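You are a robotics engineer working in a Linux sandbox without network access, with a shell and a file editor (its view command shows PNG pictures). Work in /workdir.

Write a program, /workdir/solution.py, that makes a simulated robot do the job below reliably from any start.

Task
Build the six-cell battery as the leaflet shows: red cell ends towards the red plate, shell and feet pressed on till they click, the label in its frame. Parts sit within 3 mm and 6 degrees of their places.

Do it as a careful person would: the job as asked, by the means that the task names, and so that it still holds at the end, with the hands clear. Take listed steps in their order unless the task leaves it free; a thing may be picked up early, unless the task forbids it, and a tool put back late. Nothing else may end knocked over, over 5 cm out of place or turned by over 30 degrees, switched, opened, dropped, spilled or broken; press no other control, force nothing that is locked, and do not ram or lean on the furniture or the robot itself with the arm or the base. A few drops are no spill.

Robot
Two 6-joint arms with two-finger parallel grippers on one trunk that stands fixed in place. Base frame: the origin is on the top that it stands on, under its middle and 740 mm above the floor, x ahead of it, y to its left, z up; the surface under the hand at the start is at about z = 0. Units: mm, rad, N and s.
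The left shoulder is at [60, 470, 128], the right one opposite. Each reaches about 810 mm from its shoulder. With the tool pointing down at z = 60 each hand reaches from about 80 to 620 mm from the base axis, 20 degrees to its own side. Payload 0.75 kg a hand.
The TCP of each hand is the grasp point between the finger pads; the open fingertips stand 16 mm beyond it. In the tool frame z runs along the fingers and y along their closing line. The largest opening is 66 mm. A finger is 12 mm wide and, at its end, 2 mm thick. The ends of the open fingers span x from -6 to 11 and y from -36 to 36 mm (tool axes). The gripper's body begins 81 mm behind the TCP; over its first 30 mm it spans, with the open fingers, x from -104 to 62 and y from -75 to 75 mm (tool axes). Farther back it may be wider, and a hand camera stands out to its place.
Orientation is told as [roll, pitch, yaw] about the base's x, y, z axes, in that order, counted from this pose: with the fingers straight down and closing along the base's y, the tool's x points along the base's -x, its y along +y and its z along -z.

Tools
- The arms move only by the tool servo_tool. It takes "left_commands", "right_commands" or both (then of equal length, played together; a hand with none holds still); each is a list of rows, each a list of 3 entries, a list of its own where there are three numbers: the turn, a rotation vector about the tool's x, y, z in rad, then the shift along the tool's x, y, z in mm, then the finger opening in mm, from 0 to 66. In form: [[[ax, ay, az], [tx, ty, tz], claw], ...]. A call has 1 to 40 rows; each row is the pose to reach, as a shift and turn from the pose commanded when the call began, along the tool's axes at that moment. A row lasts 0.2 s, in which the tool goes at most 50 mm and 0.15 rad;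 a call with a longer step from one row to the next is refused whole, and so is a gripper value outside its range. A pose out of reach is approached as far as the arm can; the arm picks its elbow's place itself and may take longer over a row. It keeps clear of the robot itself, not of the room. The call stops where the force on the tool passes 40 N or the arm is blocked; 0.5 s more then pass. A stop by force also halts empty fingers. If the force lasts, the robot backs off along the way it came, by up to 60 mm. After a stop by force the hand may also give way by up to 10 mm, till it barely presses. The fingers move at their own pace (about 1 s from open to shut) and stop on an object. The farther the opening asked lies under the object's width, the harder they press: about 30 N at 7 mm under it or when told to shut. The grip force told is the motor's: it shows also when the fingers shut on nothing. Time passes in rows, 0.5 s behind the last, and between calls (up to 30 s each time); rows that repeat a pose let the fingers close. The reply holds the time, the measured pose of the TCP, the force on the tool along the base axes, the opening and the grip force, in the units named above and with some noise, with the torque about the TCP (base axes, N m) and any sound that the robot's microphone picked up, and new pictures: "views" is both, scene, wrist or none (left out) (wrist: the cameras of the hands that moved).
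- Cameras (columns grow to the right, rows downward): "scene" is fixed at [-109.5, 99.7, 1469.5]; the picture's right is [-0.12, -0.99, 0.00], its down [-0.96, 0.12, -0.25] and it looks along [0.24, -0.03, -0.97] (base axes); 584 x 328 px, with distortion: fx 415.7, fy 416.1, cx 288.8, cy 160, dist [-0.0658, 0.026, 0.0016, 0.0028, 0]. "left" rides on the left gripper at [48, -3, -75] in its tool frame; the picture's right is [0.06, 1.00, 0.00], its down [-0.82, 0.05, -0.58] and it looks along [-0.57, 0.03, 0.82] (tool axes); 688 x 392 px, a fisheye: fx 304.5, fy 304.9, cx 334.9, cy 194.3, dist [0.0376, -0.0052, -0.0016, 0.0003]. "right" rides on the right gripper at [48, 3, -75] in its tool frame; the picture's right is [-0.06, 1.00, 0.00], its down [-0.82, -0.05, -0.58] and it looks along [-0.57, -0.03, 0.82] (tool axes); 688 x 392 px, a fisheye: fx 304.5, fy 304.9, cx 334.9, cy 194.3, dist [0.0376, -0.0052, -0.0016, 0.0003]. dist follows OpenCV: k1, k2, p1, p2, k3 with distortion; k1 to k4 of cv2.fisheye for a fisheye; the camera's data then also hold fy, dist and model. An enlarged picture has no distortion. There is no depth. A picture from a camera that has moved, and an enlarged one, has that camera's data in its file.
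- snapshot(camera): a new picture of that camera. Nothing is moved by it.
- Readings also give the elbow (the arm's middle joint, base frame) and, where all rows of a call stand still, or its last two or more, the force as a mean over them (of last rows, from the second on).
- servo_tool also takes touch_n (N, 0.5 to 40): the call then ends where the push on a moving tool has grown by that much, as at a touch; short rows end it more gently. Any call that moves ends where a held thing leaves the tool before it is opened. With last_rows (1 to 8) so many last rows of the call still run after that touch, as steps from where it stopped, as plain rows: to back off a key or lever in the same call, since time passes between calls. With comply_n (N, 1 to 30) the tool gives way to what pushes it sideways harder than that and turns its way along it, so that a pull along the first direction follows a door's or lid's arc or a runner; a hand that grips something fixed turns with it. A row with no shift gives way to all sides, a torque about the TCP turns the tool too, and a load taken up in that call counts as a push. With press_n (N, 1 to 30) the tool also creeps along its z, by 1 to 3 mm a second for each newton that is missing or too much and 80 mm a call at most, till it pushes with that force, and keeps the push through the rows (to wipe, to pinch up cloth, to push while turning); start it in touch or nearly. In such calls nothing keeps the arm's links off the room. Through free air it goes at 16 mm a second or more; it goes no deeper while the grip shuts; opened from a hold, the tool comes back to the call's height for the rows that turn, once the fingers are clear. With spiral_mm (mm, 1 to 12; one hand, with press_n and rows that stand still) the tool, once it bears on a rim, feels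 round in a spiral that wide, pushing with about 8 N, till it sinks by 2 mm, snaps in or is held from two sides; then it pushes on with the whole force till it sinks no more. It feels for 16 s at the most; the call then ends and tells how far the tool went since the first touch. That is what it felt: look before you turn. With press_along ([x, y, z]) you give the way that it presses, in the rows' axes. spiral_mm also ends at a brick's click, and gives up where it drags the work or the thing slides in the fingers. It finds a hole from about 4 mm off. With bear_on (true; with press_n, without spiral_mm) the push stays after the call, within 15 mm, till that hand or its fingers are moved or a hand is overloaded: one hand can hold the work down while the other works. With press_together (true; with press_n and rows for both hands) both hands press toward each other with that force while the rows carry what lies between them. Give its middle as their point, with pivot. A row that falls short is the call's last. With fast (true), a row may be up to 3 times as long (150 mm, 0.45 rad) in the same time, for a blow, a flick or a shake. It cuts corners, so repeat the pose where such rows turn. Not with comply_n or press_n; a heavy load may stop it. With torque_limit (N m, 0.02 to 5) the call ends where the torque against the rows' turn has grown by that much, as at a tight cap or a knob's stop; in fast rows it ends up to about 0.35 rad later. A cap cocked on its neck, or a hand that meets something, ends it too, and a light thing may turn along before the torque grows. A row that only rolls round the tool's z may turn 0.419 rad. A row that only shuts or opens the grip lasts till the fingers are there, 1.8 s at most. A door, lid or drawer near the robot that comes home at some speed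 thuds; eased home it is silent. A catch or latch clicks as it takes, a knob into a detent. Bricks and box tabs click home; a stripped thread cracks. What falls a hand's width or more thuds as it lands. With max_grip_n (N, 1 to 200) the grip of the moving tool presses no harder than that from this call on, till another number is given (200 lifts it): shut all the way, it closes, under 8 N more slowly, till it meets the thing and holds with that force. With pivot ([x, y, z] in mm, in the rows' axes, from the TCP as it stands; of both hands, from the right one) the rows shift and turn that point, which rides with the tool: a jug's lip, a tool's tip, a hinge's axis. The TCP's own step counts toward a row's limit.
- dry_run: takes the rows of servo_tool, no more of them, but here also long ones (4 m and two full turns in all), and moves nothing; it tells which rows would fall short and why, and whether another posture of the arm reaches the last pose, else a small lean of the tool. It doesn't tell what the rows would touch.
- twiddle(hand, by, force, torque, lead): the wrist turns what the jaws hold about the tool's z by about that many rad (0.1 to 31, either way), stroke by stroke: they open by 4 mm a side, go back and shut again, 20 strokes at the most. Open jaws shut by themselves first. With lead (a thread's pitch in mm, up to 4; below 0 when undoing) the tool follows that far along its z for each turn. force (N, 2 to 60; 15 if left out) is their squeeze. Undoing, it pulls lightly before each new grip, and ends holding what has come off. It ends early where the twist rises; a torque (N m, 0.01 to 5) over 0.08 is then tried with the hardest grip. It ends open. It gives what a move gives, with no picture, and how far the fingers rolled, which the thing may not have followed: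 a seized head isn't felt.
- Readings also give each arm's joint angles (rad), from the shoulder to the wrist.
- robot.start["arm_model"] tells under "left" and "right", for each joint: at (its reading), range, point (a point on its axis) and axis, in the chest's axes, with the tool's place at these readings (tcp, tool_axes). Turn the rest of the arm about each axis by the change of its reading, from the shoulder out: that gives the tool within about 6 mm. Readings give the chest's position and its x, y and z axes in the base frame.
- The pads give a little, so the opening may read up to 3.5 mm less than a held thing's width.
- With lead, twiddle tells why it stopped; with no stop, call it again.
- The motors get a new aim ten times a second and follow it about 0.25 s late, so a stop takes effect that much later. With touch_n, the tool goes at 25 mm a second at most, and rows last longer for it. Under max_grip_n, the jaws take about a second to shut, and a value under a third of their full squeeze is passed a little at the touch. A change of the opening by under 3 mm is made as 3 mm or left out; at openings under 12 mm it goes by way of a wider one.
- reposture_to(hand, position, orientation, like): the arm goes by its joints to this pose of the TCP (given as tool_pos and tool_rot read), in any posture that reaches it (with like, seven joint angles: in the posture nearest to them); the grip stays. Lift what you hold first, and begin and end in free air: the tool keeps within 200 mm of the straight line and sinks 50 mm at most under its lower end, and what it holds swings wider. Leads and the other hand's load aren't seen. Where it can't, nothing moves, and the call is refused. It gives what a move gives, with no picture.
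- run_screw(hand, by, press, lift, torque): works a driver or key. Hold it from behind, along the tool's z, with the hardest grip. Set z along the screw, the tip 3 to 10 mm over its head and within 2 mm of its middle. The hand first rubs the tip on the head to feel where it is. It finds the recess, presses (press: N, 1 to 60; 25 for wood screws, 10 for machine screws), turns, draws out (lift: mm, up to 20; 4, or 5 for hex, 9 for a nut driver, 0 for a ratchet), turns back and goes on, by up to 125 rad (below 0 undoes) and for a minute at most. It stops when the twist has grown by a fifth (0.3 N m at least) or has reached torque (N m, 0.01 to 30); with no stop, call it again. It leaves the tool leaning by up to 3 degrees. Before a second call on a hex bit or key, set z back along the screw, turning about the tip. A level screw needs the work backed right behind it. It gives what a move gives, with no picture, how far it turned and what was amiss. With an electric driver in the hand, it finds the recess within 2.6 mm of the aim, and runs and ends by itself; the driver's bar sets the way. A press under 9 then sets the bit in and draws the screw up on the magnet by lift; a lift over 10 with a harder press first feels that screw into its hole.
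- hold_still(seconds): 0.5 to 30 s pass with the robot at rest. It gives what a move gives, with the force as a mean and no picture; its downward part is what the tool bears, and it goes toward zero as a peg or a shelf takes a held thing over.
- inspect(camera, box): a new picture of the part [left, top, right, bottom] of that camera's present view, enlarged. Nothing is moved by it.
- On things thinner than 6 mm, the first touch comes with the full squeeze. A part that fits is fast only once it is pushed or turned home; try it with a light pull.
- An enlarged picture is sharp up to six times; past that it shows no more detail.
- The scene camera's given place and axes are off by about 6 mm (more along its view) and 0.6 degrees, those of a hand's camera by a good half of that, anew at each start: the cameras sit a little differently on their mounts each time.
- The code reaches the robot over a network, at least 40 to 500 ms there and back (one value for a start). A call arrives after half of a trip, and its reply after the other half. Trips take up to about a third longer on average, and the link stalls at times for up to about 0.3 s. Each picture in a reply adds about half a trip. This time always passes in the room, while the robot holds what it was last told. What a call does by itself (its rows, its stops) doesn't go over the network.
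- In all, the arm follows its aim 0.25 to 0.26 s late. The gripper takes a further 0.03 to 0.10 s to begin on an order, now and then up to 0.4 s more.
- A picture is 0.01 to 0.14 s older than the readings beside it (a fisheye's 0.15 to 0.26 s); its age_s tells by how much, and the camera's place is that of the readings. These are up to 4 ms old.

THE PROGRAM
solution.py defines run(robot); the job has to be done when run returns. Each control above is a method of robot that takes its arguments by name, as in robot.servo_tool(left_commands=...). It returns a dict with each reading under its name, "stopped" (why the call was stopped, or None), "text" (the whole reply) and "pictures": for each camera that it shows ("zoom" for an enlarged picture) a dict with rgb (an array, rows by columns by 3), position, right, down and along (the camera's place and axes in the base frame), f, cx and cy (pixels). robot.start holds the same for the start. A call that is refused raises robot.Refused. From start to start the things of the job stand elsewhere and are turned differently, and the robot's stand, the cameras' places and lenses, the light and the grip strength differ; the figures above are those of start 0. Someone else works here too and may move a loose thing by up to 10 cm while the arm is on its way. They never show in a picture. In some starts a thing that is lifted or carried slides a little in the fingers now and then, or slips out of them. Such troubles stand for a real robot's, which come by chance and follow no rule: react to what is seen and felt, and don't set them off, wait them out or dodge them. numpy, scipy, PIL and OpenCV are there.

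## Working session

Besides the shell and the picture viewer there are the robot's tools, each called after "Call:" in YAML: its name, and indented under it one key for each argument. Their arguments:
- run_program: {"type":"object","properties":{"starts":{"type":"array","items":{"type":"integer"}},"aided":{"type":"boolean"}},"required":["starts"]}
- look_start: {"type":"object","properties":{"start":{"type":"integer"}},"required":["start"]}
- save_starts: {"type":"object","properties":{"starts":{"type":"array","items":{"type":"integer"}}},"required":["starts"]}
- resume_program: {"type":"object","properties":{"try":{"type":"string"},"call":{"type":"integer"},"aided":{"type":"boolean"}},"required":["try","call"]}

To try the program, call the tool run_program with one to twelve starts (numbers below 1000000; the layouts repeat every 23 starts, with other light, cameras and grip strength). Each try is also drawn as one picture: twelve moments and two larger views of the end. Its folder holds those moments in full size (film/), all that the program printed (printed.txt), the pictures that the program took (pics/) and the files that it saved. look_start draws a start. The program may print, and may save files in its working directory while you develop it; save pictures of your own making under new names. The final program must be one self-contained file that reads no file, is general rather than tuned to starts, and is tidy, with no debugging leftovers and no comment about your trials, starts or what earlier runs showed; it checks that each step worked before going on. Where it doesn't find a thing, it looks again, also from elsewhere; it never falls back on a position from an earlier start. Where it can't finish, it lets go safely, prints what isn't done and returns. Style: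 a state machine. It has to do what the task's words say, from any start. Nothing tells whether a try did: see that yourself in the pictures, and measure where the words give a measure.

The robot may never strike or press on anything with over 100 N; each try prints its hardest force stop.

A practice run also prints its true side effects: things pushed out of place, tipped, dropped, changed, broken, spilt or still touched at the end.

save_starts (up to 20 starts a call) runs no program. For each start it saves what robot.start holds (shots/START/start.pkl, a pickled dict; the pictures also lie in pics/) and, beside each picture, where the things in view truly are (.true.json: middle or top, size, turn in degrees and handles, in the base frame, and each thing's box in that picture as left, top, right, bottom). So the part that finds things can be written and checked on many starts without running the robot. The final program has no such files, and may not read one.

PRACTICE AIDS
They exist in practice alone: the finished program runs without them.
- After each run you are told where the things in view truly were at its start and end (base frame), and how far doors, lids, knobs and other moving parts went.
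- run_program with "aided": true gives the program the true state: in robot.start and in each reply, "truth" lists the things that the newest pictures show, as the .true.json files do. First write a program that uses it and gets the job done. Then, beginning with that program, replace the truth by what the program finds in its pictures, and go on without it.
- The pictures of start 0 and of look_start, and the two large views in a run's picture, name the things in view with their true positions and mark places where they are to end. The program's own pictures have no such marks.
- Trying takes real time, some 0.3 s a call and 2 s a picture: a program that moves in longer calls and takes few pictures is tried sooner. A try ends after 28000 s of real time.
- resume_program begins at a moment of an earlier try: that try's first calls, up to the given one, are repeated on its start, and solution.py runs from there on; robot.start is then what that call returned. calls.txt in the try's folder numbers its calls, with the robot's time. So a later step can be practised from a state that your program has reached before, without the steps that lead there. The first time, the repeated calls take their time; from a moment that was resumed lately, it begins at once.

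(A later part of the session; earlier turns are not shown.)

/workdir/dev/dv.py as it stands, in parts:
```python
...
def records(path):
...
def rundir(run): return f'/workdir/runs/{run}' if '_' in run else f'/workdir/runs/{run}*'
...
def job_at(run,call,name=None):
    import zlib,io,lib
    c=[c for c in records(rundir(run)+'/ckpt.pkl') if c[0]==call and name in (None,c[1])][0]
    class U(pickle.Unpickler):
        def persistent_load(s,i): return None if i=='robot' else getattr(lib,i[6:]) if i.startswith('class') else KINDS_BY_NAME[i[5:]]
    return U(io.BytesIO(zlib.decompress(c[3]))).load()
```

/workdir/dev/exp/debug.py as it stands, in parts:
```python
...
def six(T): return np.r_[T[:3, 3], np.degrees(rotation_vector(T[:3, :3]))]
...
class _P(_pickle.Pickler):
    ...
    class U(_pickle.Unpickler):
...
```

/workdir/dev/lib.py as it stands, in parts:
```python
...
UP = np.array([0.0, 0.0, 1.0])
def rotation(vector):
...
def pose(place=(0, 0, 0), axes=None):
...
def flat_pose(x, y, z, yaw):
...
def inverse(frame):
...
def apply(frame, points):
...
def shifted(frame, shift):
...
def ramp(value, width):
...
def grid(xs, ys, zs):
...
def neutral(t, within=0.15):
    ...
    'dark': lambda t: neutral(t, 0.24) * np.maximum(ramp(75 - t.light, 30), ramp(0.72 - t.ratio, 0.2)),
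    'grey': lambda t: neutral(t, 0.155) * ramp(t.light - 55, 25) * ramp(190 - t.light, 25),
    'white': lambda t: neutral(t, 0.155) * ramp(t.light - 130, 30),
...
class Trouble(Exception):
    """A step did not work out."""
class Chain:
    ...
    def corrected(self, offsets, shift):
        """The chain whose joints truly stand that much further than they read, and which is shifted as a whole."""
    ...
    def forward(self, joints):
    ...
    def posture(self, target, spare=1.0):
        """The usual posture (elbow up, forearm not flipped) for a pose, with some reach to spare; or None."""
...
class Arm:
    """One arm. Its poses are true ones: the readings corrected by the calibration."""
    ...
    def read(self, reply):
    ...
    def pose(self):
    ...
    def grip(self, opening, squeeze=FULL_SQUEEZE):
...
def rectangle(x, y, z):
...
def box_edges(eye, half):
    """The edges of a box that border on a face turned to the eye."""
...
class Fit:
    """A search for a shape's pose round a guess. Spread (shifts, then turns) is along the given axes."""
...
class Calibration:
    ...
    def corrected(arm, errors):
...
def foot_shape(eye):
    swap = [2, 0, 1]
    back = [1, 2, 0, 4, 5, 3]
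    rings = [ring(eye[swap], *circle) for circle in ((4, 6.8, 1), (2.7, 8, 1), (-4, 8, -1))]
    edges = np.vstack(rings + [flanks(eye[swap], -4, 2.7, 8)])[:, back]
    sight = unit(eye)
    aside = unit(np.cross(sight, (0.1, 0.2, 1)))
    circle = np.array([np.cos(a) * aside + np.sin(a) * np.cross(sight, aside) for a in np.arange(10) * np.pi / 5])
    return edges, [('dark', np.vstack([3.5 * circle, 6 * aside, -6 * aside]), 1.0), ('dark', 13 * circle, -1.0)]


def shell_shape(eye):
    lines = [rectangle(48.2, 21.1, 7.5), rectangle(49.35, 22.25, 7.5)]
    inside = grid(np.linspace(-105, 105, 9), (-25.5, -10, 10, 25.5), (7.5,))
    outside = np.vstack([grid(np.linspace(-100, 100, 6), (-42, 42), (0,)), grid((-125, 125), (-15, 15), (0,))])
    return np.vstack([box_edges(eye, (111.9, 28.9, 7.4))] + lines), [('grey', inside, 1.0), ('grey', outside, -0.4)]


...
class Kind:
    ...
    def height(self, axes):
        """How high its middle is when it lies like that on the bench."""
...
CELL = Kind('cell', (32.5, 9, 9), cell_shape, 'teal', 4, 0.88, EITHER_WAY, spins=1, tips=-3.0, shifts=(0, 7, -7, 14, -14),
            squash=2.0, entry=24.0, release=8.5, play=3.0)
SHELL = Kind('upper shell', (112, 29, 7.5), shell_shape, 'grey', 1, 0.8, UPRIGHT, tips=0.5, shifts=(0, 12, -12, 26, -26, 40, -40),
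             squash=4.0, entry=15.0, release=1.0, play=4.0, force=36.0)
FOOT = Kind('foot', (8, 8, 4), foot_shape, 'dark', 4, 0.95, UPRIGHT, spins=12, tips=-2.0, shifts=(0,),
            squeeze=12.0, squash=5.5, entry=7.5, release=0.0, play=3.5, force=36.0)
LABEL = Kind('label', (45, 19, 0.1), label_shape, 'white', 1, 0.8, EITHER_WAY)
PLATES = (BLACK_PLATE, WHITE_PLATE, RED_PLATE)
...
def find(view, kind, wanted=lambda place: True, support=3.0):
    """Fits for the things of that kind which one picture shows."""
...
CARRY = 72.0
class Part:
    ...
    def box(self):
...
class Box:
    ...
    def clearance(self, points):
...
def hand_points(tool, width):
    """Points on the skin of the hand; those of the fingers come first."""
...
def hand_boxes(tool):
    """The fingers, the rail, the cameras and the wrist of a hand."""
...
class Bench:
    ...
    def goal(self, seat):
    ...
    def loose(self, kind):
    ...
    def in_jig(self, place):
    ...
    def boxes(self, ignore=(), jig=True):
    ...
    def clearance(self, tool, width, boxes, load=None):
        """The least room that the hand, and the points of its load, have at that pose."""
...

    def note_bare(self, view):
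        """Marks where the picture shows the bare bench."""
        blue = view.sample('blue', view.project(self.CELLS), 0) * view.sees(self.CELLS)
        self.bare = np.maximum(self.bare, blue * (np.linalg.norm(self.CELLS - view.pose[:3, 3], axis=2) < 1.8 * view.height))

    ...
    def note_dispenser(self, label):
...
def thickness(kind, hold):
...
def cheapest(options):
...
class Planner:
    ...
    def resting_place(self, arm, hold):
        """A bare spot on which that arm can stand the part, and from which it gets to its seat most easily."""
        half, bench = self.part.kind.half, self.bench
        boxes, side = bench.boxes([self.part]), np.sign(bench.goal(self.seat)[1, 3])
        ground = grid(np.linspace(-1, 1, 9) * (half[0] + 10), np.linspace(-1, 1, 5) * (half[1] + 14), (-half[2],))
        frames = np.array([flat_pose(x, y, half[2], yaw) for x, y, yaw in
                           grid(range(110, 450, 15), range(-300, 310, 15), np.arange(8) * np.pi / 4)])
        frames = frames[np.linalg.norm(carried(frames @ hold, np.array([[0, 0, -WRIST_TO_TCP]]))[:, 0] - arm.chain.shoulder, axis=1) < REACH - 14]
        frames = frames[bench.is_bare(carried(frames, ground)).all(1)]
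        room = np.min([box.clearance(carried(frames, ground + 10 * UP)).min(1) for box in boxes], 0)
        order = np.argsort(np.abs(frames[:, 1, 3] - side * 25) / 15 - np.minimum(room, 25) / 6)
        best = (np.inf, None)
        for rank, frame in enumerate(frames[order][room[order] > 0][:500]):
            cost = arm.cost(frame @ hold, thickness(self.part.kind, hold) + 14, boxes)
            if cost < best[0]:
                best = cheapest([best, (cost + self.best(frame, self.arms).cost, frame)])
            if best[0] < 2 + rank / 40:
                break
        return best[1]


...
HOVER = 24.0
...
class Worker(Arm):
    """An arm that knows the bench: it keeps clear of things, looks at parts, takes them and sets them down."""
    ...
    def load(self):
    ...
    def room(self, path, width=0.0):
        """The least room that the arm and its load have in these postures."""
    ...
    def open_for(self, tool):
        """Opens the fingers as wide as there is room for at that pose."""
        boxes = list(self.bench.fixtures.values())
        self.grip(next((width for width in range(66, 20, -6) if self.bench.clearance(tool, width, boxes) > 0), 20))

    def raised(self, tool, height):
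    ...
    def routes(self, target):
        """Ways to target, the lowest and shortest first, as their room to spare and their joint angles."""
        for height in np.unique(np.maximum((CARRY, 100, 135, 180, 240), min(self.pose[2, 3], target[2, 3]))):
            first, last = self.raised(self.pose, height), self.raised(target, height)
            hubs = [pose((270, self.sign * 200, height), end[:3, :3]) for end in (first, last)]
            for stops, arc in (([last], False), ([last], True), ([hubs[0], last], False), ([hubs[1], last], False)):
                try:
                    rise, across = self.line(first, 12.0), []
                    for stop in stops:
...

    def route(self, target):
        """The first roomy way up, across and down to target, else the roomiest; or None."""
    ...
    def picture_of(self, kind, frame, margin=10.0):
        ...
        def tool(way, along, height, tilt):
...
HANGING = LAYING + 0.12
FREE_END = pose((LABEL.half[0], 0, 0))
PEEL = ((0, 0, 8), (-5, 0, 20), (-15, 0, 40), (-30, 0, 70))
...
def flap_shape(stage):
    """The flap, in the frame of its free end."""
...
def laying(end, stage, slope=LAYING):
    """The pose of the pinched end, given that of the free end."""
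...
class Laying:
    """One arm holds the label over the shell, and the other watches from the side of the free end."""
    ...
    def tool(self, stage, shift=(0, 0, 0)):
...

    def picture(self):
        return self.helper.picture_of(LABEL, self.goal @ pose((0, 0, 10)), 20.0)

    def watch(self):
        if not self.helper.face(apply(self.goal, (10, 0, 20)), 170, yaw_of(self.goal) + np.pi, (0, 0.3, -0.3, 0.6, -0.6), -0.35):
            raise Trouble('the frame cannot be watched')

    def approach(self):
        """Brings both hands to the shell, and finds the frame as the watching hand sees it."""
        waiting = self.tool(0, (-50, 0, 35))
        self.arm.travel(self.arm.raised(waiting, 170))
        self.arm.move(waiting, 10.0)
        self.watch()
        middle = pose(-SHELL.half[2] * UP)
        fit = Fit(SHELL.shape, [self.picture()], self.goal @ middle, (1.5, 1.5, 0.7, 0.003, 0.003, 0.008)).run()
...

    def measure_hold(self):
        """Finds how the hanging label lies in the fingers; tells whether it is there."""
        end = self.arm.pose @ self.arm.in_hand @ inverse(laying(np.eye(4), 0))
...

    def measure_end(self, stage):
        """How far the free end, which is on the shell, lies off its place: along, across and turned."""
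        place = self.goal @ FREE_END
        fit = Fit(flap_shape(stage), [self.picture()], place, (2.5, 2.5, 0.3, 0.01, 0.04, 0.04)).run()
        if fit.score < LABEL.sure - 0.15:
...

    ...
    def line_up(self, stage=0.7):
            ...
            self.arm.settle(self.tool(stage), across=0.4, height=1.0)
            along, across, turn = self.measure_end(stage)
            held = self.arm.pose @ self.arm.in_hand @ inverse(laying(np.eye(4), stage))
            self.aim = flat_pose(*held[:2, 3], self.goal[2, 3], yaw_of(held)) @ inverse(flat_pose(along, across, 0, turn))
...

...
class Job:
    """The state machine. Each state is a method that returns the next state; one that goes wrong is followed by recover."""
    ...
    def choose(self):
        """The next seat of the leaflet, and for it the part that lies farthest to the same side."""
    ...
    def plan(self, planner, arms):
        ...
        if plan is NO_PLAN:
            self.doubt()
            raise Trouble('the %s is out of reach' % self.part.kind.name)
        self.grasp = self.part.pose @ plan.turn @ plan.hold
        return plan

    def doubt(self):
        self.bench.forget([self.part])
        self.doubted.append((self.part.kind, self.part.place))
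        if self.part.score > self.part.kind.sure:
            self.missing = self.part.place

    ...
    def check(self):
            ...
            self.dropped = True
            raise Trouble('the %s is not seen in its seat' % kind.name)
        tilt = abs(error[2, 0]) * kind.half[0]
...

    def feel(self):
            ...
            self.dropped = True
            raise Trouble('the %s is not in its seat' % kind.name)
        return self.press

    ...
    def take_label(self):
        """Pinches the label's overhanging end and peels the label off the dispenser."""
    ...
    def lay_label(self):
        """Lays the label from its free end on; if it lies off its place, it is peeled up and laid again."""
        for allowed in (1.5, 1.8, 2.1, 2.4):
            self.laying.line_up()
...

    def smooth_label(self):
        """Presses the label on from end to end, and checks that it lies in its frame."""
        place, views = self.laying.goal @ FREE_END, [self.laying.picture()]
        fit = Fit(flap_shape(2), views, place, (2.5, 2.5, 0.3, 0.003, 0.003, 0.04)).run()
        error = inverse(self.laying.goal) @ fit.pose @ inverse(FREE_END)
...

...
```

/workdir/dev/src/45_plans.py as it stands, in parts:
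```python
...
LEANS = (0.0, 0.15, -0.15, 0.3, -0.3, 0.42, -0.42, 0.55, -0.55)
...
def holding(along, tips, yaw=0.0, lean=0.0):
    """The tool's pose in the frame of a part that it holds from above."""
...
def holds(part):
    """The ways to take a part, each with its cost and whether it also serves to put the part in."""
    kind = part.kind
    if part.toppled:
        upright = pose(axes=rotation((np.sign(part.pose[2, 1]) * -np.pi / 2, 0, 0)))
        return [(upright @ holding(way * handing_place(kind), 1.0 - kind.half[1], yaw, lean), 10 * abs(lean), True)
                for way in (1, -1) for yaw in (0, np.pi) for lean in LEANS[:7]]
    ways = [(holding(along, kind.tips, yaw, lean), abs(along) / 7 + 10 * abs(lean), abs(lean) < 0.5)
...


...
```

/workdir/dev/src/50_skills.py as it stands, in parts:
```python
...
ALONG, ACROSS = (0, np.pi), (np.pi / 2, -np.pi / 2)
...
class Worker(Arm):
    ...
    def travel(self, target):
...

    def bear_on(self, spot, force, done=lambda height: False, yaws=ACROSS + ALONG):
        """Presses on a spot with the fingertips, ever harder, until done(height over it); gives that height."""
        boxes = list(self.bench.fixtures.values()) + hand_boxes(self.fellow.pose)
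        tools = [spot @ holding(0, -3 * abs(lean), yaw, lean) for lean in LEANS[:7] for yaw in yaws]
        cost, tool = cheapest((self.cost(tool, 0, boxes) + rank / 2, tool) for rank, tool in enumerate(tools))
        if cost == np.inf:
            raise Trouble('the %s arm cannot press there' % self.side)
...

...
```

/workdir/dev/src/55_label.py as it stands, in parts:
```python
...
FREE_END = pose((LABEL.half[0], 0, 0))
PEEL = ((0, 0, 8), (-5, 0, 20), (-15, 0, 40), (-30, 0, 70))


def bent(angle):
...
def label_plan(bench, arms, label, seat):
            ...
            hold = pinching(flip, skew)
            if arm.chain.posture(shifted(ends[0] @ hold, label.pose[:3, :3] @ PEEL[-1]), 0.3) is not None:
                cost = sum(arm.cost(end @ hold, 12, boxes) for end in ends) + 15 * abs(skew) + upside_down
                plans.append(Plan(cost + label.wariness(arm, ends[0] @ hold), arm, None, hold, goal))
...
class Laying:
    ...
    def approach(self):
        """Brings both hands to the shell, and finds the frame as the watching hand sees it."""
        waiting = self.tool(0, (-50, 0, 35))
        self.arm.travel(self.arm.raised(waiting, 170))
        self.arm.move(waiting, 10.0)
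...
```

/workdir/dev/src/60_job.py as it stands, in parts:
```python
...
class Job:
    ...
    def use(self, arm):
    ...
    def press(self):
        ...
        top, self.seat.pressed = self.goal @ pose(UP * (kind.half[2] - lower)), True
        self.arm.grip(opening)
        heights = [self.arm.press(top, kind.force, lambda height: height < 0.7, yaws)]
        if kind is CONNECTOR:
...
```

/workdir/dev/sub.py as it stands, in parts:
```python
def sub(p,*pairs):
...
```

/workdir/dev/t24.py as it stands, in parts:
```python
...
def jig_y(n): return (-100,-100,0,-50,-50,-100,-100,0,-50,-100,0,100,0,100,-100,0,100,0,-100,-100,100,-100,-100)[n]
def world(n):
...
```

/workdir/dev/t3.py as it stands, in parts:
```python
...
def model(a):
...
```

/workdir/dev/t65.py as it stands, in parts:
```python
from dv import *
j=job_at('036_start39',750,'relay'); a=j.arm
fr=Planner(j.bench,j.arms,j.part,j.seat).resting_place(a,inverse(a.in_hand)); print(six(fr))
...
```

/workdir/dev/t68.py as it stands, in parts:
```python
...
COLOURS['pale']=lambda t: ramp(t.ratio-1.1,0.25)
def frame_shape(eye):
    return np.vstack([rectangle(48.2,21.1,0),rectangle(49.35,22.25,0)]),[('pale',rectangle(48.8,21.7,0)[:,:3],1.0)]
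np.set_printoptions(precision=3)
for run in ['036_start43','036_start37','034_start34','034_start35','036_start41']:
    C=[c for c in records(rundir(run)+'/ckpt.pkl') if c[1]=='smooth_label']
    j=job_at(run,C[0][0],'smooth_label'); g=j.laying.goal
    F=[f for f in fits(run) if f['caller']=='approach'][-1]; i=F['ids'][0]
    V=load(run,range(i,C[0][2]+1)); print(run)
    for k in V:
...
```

View /workdir/pics/m.png

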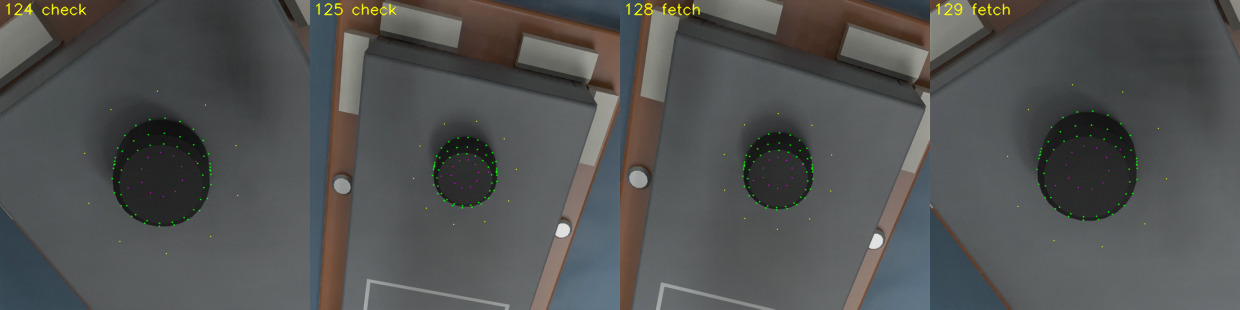

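```bash
cd /workdir/dev; python3 - <<'E'
from sub import sub
sub('15_pictures.py',
("    'grey': lambda","    'darker': lambda t: neutral(t, 0.24) * ramp(0.78 - t.ratio, 0.2),\n    'paler': lambda t: ramp(t.ratio - 1.1, 0.25),\n    'grey': lambda"))
sub('35_parts.py',
("('dark', 13 * circle, -1.0)]","('darker', 13 * circle, -1.0)]"),
('''def shell_shape(eye):
    lines = [rectangle(48.2, 21.1, 7.5), rectangle(49.35, 22.25, 7.5)]
''','''def frame_shape(eye):
    """The label's frame on the upper shell."""
    return np.vstack([rectangle(48.2, 21.1, 0), rectangle(49.35, 22.25, 0)]), [('paler', rectangle(48.8, 21.7, 0)[:, :3], 1.0)]


def shell_shape(eye):
    lines = frame_shape(eye)[0] + (0, 0, 7.5, 0, 0, 0)
'''),
("np.vstack([box_edges(eye, (111.9, 28.9, 7.4))] + lines)","np.vstack([box_edges(eye, (111.9, 28.9, 7.4)), lines])"))
sub('50_skills.py',
('''            hubs = [pose((270, self.sign * 200, height), end[:3, :3]) for end in (first, last)]
            for stops, arc in (([last], False), ([last], True), ([hubs[0], last], False), ([hubs[1], last], False)):
''','''            hubs = [pose((270, self.sign * aside, height), end[:3, :3]) for aside in (200, 20) for end in (first, last)]
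            for stops, arc in [([last], False), ([last], True)] + [([hub, last], False) for hub in hubs]:
'''))
sub('45_plans.py',
('''            cost = arm.cost(frame @ hold, thickness(self.part.kind, hold) + 14, boxes)
            if cost < best[0]:
                best = cheapest([best, (cost + self.best(frame, self.arms).cost, frame)])
''','''            tool, opening = frame @ hold, thickness(self.part.kind, hold) + 14
            cost = arm.cost(tool, opening, boxes) + max(15 - bench.fixture_room(tool, opening), 0) / 4
            if cost < best[0]:
                cost += self.best(frame, self.arms).cost
            if cost < best[0] and arm.route(shifted(tool, UP * HOVER)) is not None:
                best = (cost, frame)
'''))
sub('40_bench.py',
('''    def note_bare(self, view):''','''    def fixture_room(self, tool, width):
        points = hand_points(tool, width)
        return min(box.clearance(points).min() for box in self.fixtures.values())

    def note_bare(self, view):'''))
sub('50_skills.py',
('''        boxes = list(self.bench.fixtures.values())
        self.grip(next((width for width in range(66, 20, -6) if self.bench.clearance(tool, width, boxes) > 0), 20))
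''','''        self.grip(next((width for width in range(66, 20, -6) if self.bench.fixture_room(tool, width) > 0), 20))
'''))
sub('55_label.py',
("FREE_END = pose(","DRAW = 0.5  # how far the free end draws back as the flap is bent down\nFREE_END = pose("),
('''    def picture(self):
        return self.helper.picture_of(LABEL, self.goal @ pose((0, 0, 10)), 20.0)
''','''    def picture(self):
        return self.helper.picture_of(LABEL, self.goal @ pose((0, 0, 10)), 20.0)

    def framed_picture(self):
        """A picture in which the frame is found anew, since the shell has some play in the jig."""
        view = self.picture()
        fit = Fit(frame_shape, [view], self.goal, (1.5, 1.5, 0.5, 0.003, 0.003, 0.008)).run()
        if fit.score > 0.7:
            self.goal = fit.pose
        return view
'''),
(("        middle = pose(-SHELL.half[2] * UP)","\n    def measure_hold"),'''        self.framed_picture()
        self.aim = self.goal @ FREE_END
'''),
('''        place = self.goal @ FREE_END
        fit = Fit(flap_shape(stage), [self.picture()], place,''','''        views = [self.framed_picture()]
        place = self.goal @ FREE_END
        fit = Fit(flap_shape(stage), views, place,'''),
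("along, across, turn = self.measure_end(stage)\n","along, across, turn = self.measure_end(stage) - (DRAW, 0, 0)\n"))
sub('60_job.py',
('''        place, views = self.laying.goal @ FREE_END, [self.laying.picture()]
        fit = Fit(flap_shape(2), views, place, (2.5''','''        views = [self.laying.framed_picture()]
        fit = Fit(flap_shape(2), views, self.laying.goal @ FREE_END, (2.5'''),
("for allowed in (1.5, 1.8, 2.1, 2.4):","for allowed in (1.3, 1.5, 1.8, 2.1, 2.4):"),
('''        self.doubted.append((self.part.kind, self.part.place))
''','''        self.doubted.append((self.part.kind, self.part.place))
        self.dropped |= self.bench.in_jig(self.part.place)
'''),
('''            self.doubt()
            self.dropped = True
            raise Trouble('the %s is not seen in its seat\'''','''            self.doubt()
            raise Trouble('the %s is not seen in its seat\''''),
('''            self.doubt()
            self.dropped = True
            raise Trouble('the %s is not in its seat\'''','''            self.doubt()
            raise Trouble('the %s is not in its seat\''''))
E
./build.sh; sed -i 's/^for room,path.*$//' t65.py; time python3 t65.py 2>&1 | head -3 | cut -c1-200
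cat > t70.py <<'E'
from dv import *
import lib
new=FOOT.shape
def old(eye):
    e,sp=new(eye); return e,[sp[0],('dark',)+sp[1][1:]]
for run in ['036_start37','036_start38','036_start39','036_start41','036_start42','036_start43','034_start34']:
    V=[v for v in load(run,range(12,60)).values() if v.tag in('survey',)]; out=[]
    j=job_at(run,[c for c in records(rundir(run)+'/ckpt.pkl') if c[1]=='refine'][0][0],'refine')
    for name,s in (('old',old),('new',new)):
        FOOT.shape=s; T=[];Fa=[]
        for v in V:
            tr=[t['centre'] for w in V for t in w.truth if 'foot' in t['name']]
            for f in find(v,FOOT,j.bench.may_lie):
                (T if min(np.linalg.norm((f.pose[:3,3]-c)[:2]) for c in tr)<20 else Fa).append(round(f.score,2))
        out.append('%s true %s false %s'%(name,sorted(T)[::-1][:5],sorted(Fa)[::-1][:3]))
    print(run[-2:],' | '.join(out).replace('np.float64',''))
E
python3 t70.py
```

```text
2213 solution.py
[125.  30.   4.   0.   0. -45.]
[127.36  27.64  42.56  68.86 166.25  -0.04] [1.42 0.6  1.3  0.01 1.27 2.19] 514.8321075748038 [ 323.42 -138.41   57.13  -68.53  166.25   -0.73]

37 old true [(1.23), (1.2), (1.2), (1.16), (1.12)] false [(0.77), (0.75), (0.74)] | new true [(1.23), (1.2), (1.2), (1.16), (1.12)] false [(0.77), (0.74), (0.73)]
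38 old true [(1.19), (1.16), (1.12), (1.11), (1.1)] false [(0.72), (0.64), (0.61)] | new true [(1.19), (1.16), (1.12), (1.11), (1.1)] false [(0.7), (0.64), (0.6)]
39 old true [(1.21), (1.19), (1.17), (1.11), (1.04)] false [(0.79), (0.73), (0.73)] | new true [(1.21), (1.19), (1.17), (1.11), (1.04)] false [(0.78), (0.72), (0.72)]
41 old true [(1.17), (1.17), (1.14), (1.13), (1.12)] false [(0.8), (0.8), (0.78)] | new true [(1.17), (1.17), (1.14), (1.13), (1.12)] false [(0.79), (0.78), (0.77)]
42 old true [(1.21), (1.19), (1.17), (1.14), (1.13)] false [(0.77), (0.75), (0.73)] | new true [(1.21), (1.19), (1.17), (1.14), (1.13)] false [(0.75), (0.74), (0.72)]
43 old true [(1.2), (1.2), (1.2), (1.19), (1.09)] false [(0.76), (0.71), (0.63)] | new true [(1.2), (1.2), (1.2), (1.19), (1.08)] false [(0.74), (0.7), (0.63)]
34 old true [(1.2), (1.13), (1.12), (1.11), (1.11)] false [(0.73), (0.72), (0.71)] | new true [(1.2), (1.13), (1.12), (1.11), (1.11)] false [(0.72), (0.71), (0.7)]
real	0m6.224s
user	0m5.784s
sys	0m0.096s
```

```bash
cd /workdir/dev; cat > t71.py <<'E'
# real state machine on a kinematic stand-in: t71.py first last [maxmove]
from t24 import *
import lib, io, contextlib, traceback
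class V0:
    def in_hand(s): return s
class Fit0:
    def __init__(s,shape,views,guess,*a): s.pose=guess; s.score=1.2; s.lines=.7; s.colours=1.
    def run(s,*a): return s
lib.Fit=Fit0; lib.locate=lambda v,k,g:Fit0(0,0,g); lib.rating=lambda shape,v,f:0 if shape is LABEL.shape else 1.2
S=dict(worst={},rows=0)
def follow(s,path,free=True):
    for j in path:
        T=s.chain.forward(j); pts=hand_points(T,s.width)
        for n,b in list(s.bench.fixtures.items())+[('wall',w) for w in s.bench.walls]+[('fellow',b) for b in hand_boxes(s.fellow.pose)]:
            c=b.clearance(pts).min()+b.margin*(n not in('trunk','left base','right base'))
            if c<0 and not (n=='overhang' and S['state']=='take_label') and not (n=='fellow' and S['state'] in('hand_over','lay_label')): k=(n,S['state']); S['worst'][k]=min(S['worst'].get(k,0),round(c))
    s.joints=path[-1].copy(); S['rows']+=len(path); s.sounds+='snap'*(S['state']=='click')
def grip(s,o,*a): s.claw=float(np.clip(o,0,66)); s.width=max(s.claw,0 if s.held is None or s.held.kind is LABEL else thickness(s.held.kind,inverse(s.in_hand)))
Arm.follow=follow; Arm.grip=grip; Arm.push=lambda s,*a:None; Worker.picture_of=lambda s,*a:V0(); Worker.grips=lambda s,*a:True
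Arm.zoom_on=lambda s,*a:V0()
def search(J):
    for p in S['all']:
        if p not in J.bench.parts and p.kind is J.seat.kind: J.bench.parts.append(p)
    J.missing=None; S['log'].append('search'); return J.choose
Job.search=search
def attempt(J,step):
    S['state']=step.__name__
    if step.__name__ in('relay','hand_over'): S['n'][step.__name__]=S['n'].get(step.__name__,0)+1
    try: return step()
    except Trouble as t:
        S['log'].append('%s %s@%d,%d: %s <%s'%(step.__name__,J.part.kind.name,*J.part.place[:2],t,'.'.join(f.name for f in traceback.extract_tb(t.__traceback__)[2:-1])))
Job.attempt=attempt
def make(seed,most=100):
    n=seed%23; J=world(n); B=J.bench; R=np.random.default_rng(seed)
    for a in J.arms:
        a.chain=a.model.corrected(R.normal(size=6)*[.015,.005,.01,.05,.03,.04],R.normal(size=3)*[3,3,1]); a.joints=a.chain.posture(a.parking); a.force=np.zeros(3)
    for p in B.parts:
        if p.kind in PLATES or p.kind is LABEL or seed<23: continue
        for k in range(30):
            r,a=most*np.sqrt(R.random()),R.random()*7; T=shifted(p.pose,(r*np.cos(a),r*np.sin(a),0)); T[:3,:3]=rotation((0,0,R.random()*7))@T[:3,:3]
            pts=apply(T,grid(np.linspace(-1,1,9),(-1,1),(0,))*p.kind.half)
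            d=min(np.linalg.norm((T[:3,3]-a.chain.shoulder)[:2]) for a in J.arms)
            if min(b.clearance(pts).min()+b.margin for b in B.boxes([p]))>18 and 145<d<610 and 25<T[0,3]<590 and np.linalg.norm(T[:2,3])>110 and B.top.clearance(pts).max()<-15: p.pose=T; break
    S.update(worst={},log=[],n={},all=list(B.parts),rows=0); return J
if __name__=='__main__':
  for seed in range(int(sys.argv[1]),int(sys.argv[2])):
    J=make(seed); t=time.time(); o=io.StringIO()
    with contextlib.redirect_stdout(o):
        try: J.run(J.choose)
        except Exception: print('CRASH',traceback.format_exc()[-400:])
    L=S['log']; U=list(dict.fromkeys(L))
    print(seed,'OK' if 'is built' in o.getvalue() else 'FAIL '+o.getvalue()[:300].split('\n')[0],S['n'],S['worst'] or '','%.0fs'%(time.time()-t),*['\n     %dx %s'%(L.count(u),u) for u in U[:5]],flush=True)
E
export OMP_NUM_THREADS=1 OPENBLAS_NUM_THREADS=1; (timeout 560 python3 t71.py 0 12 > /tmp/k0.txt 2>&1 & timeout 560 python3 t71.py 12 23 > /tmp/k1.txt 2>&1; wait); cat /tmp/k0.txt /tmp/k1.txt | cut -c1-200
```

```text
0 OK {'relay': 2}  29s
1 OK {'relay': 2}  42s
2 OK {'relay': 1}  33s
3 OK {'relay': 1}  33s
4 OK {'relay': 1}  30s
5 FAIL Not done: the foot of step 6 {'relay': 2}  51s 
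     30x search
6 OK {'relay': 3, 'hand_over': 1} {('right base', 'fetch'): -1} 39s
7 OK {'relay': 2, 'hand_over': 1}  40s
8 OK {'relay': 1}  32s
9 OK {'relay': 3} {('right base', 'fetch'): -3, ('right base', 'relay'): 0} 40s
10 OK {'relay': 1}  37s
11 OK {'relay': 1}  31s
12 FAIL Not done: the foot of step 6 {'relay': 1}  35s 
     30x search
13 OK {}  33s
14 OK {'relay': 2}  37s
15 OK {'relay': 1}  36s
16 OK {'relay': 1}  30s
17 OK {'relay': 2}  51s
18 OK {'relay': 2}  38s
19 OK {'relay': 2}  34s
20 OK {}  25s
21 OK {'relay': 2} {('stand', 'fetch'): 0} 41s
22 OK {'relay': 2}  34s
```

```bash
cd /workdir/dev; python3 -c "
from t24 import *
for n in range(23):
    c=len(world(n).bench.parts)
    if c!=16: print(n,c,[p.kind.name for p in world(n).bench.parts if p.kind is FOOT])"; python3 - <<'E'
s=open('t71.py').read()
s=s.replace("    for a in J.arms:\n        a.chain","    if len(B.loose(FOOT))<2: B.parts.append(Part(FOOT,flat_pose(40,-276,4,0),1.2))\n    for a in J.arms:\n        a.chain")
open('t71.py','w').write(s)
E
export OMP_NUM_THREADS=1 OPENBLAS_NUM_THREADS=1; nohup python3 t71.py 23 69 > /tmp/k0.txt 2>&1 & 
export OMP_NUM_THREADS=1 OPENBLAS_NUM_THREADS=1; python3 t71.py 69 115 > /tmp/k1.txt 2>&1; wait
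```

```text
5 15 ['foot']
12 15 ['foot']
Still running in the background as job /tmp/bash_jobs.1000/a143725e76e5 (pid 10166).
```

```bash
sleep 570; cat /tmp/k0.txt /tmp/k1.txt | grep -c OK; cat /tmp/k0.txt /tmp/k1.txt | grep -vE "^[0-9]+ OK \{[^}]*\}  [0-9]+s$" | cut -c1-190
```

```text
90
44 OK {'relay': 2} {('stand', 'fetch'): 0} 49s 
     1x press cell@260,-170: the left arm cannot press there <press
49 OK {'relay': 3} {('right base', 'fetch'): -11, ('right base', 'relay'): -8} 37s
66 FAIL Not done: the board of step 3 {}  5s 
     10x fetch board@548,-105: the board is out of reach < 
     10x search
67 OK {'relay': 3} {('stand', 'fetch'): 0} 35s
80 FAIL Not done: the label of step 7 {'relay': 1}  33s 
     20x bring_label label@474,110: the left arm has no clear way <approach
97 OK {'relay': 2}  38s 
     1x press cell@260,-170: the left arm cannot press there <press
113 OK {'relay': 2} {('stand', 'fetch'): 0} 34s
```

```bash
cd /workdir/dev; cat > t72.py <<'E'
from t71 import *
J=make(80); B=J.bench
for s in B.seats[:-1]:
    p=B.loose(s.kind)[0]; p.seat,s.part,p.pose=s,p,B.goal(s)
S['state']='take_label'; J.choose(); J.take_label(); a=J.arm; print(a.joints,six(a.pose))
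L=Laying(a,J.goal); T=a.raised(L.tool(0,(-50,0,35)),170); print(six(T),a.chain.posture(T,0))
print([(round(r,1),len(p)) for r,p in a.routes(T)])
print(a.chain.posture(a.raised(a.pose,a.pose[2,3]),0), a.room([a.joints]))
for h in np.unique(np.maximum((CARRY, 100, 135, 180, 240), min(a.pose[2, 3], T[2, 3]))): print(h,a.chain.posture(a.raised(a.pose,h),0))
E
python3 t72.py
```

```text
[ 1.13  0.25  1.86 -1.24  0.99  0.22] [398.01 109.65 157.8   91.08  87.95  52.17]
[272.45 171.47 170.   130.11   0.     0.  ] None
[]
[ 1.13  0.25  1.86 -1.24  0.99  0.22] 33.55081622443939
157.80051408686978 [ 1.13  0.25  1.86 -1.24  0.99  0.22]
180.0 [ 1.13  0.21  1.83 -1.2   1.01  0.14]
240.0 [ 1.13  0.14  1.71 -1.09  1.07 -0.07]
```

```bash
cd /workdir/dev; python3 - <<'E'
from sub import sub
sub('55_label.py',
("(-30, 0, 70))\n","(-30, 0, 70))\nWAITING, HIGH = (-50, 0, 35), 170.0  # where the label waits while its frame is found, and the height that it comes in at\n"),
('''            if arm.chain.posture(shifted(ends[0] @ hold, label.pose[:3, :3] @ PEEL[-1]), 0.3) is not None:
''','''            waiting = laying(goal @ FREE_END @ pose(WAITING), 0) @ hold
            passed = (shifted(ends[0] @ hold, label.pose[:3, :3] @ PEEL[-1]), arm.raised(waiting, HIGH), waiting)
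            if all(arm.chain.posture(tool, 0.3) is not None for tool in passed):
'''),
('''self.tool(0, (-50, 0, 35))
        self.arm.travel(self.arm.raised(waiting, 170))''','''self.tool(0, WAITING)
        self.arm.travel(self.arm.raised(waiting, HIGH))'''))
sub('45_plans.py',
('''    kind = part.kind
    rolls = {CELL: (0.2, 0.4), SHELL: (0.06,), FOOT: ()}.get(kind, () if part.toppled else (0.13,))
    rolls = [(0, 0)] + [(way * roll, 8 * roll if kind is CELL else 6) for roll in rolls for way in (1, -1)]
''','''    kind = part.kind
    rolls = {CELL: ((0.2, 1.6), (0.4, 3.2), (0.55, 20)), SHELL: ((0.06, 6), (0.14, 30)), FOOT: ()}
    rolls = rolls.get(kind, ((0.13, 30),) if part.toppled else ((0.13, 6), (0.26, 30), (0.4, 50)))
    rolls = [(0, 0)] + [(way * roll, cost) for roll, cost in rolls for way in (1, -1)]
'''))
sub('50_skills.py',
('''    def bear_on(self, spot, force, done=lambda height: False, yaws=ACROSS + ALONG):
        """Presses on a spot with the fingertips, ever harder, until done(height over it); gives that height."""
        boxes = list(self.bench.fixtures.values()) + hand_boxes(self.fellow.pose)
        tools = [spot @ holding(0, -3 * abs(lean), yaw, lean) for lean in LEANS[:7] for yaw in yaws]
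        cost, tool = cheapest((self.cost(tool, 0, boxes) + rank / 2, tool) for rank, tool in enumerate(tools))
''','''    def pressing(self, spot, yaws):
        """The best pose in which to press on a spot, after its cost."""
        boxes = list(self.bench.fixtures.values()) + hand_boxes(self.fellow.pose)
        tools = [spot @ holding(0, -3 * abs(lean), yaw, lean) for lean in LEANS[:7] for yaw in yaws]
        return cheapest((self.cost(tool, 0, boxes) + rank / 2, tool) for rank, tool in enumerate(tools))

    def bear_on(self, spot, force, done=lambda height: False, yaws=ACROSS + ALONG):
        """Presses on a spot with the fingertips, ever harder, until done(height over it); gives that height."""
        cost, tool = self.pressing(spot, yaws)
'''))
sub('60_job.py',
('''        self.arm.grip(opening)
        heights =''','''        if self.arm.pressing(top, yaws)[0] == np.inf:
            self.use(self.arm.fellow)
        self.arm.grip(opening)
        heights ='''))
E
./build.sh; export OMP_NUM_THREADS=1 OPENBLAS_NUM_THREADS=1; (python3 t71.py 80 81; python3 t71.py 44 45) & (python3 t71.py 66 67; python3 t71.py 97 98); wait; python3 t64.py | grep -c -- "--"
```

```text
2223 solution.py
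66 OK {}  24s
80 OK {'relay': 1}  27s
97 OK {'relay': 2}  26s
44 OK {'relay': 2} {('stand', 'fetch'): 0} 35s
0
```

```bash
cd /workdir/dev; cat > t73.py <<'E'
# label steps on random dispenser places
from t71 import *
bad=0
for seed in range(int(sys.argv[1]),int(sys.argv[2])):
    R=np.random.default_rng(seed); n=R.choice([0,2,3,11]); J=make(int(n)); B=J.bench; y0=jig_y(n)
    for a in J.arms:
        a.chain=a.model.corrected(R.normal(size=6)*[.015,.005,.01,.05,.03,.045],R.normal(size=3)*[3,3,1]); a.joints=a.chain.posture(a.parking)
    for s in B.seats[:-1]:
        p=B.loose(s.kind)[0]; p.seat,s.part,p.pose=s,p,B.goal(s)
    L=B.loose(LABEL)[0]; L.pose=flat_pose(R.uniform(355,485),y0+R.uniform(-70,70),75,R.uniform(-.35,.35)); B.note_dispenser(L.pose); w=six(L.pose)[[0,1,5]].round()
    o=io.StringIO()
    with contextlib.redirect_stdout(o): J.run(J.choose)
    ok='is built' in o.getvalue()
    if not ok or S['log'] or S['worst']: print(seed,y0,w,ok,S['worst'],list(dict.fromkeys(S['log']))[:2],flush=True)
print('done')
E
export OMP_NUM_THREADS=1 OPENBLAS_NUM_THREADS=1; timeout 570 python3 t73.py 0 120 > /tmp/k0.txt & timeout 570 python3 t73.py 120 240 > /tmp/k1.txt; wait; cat /tmp/k0.txt /tmp/k1.txt | cut -c1-220
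```

```text
done
done
```

```bash
cd /workdir; dev/build.sh d
```

```text
2338 solution.py
```

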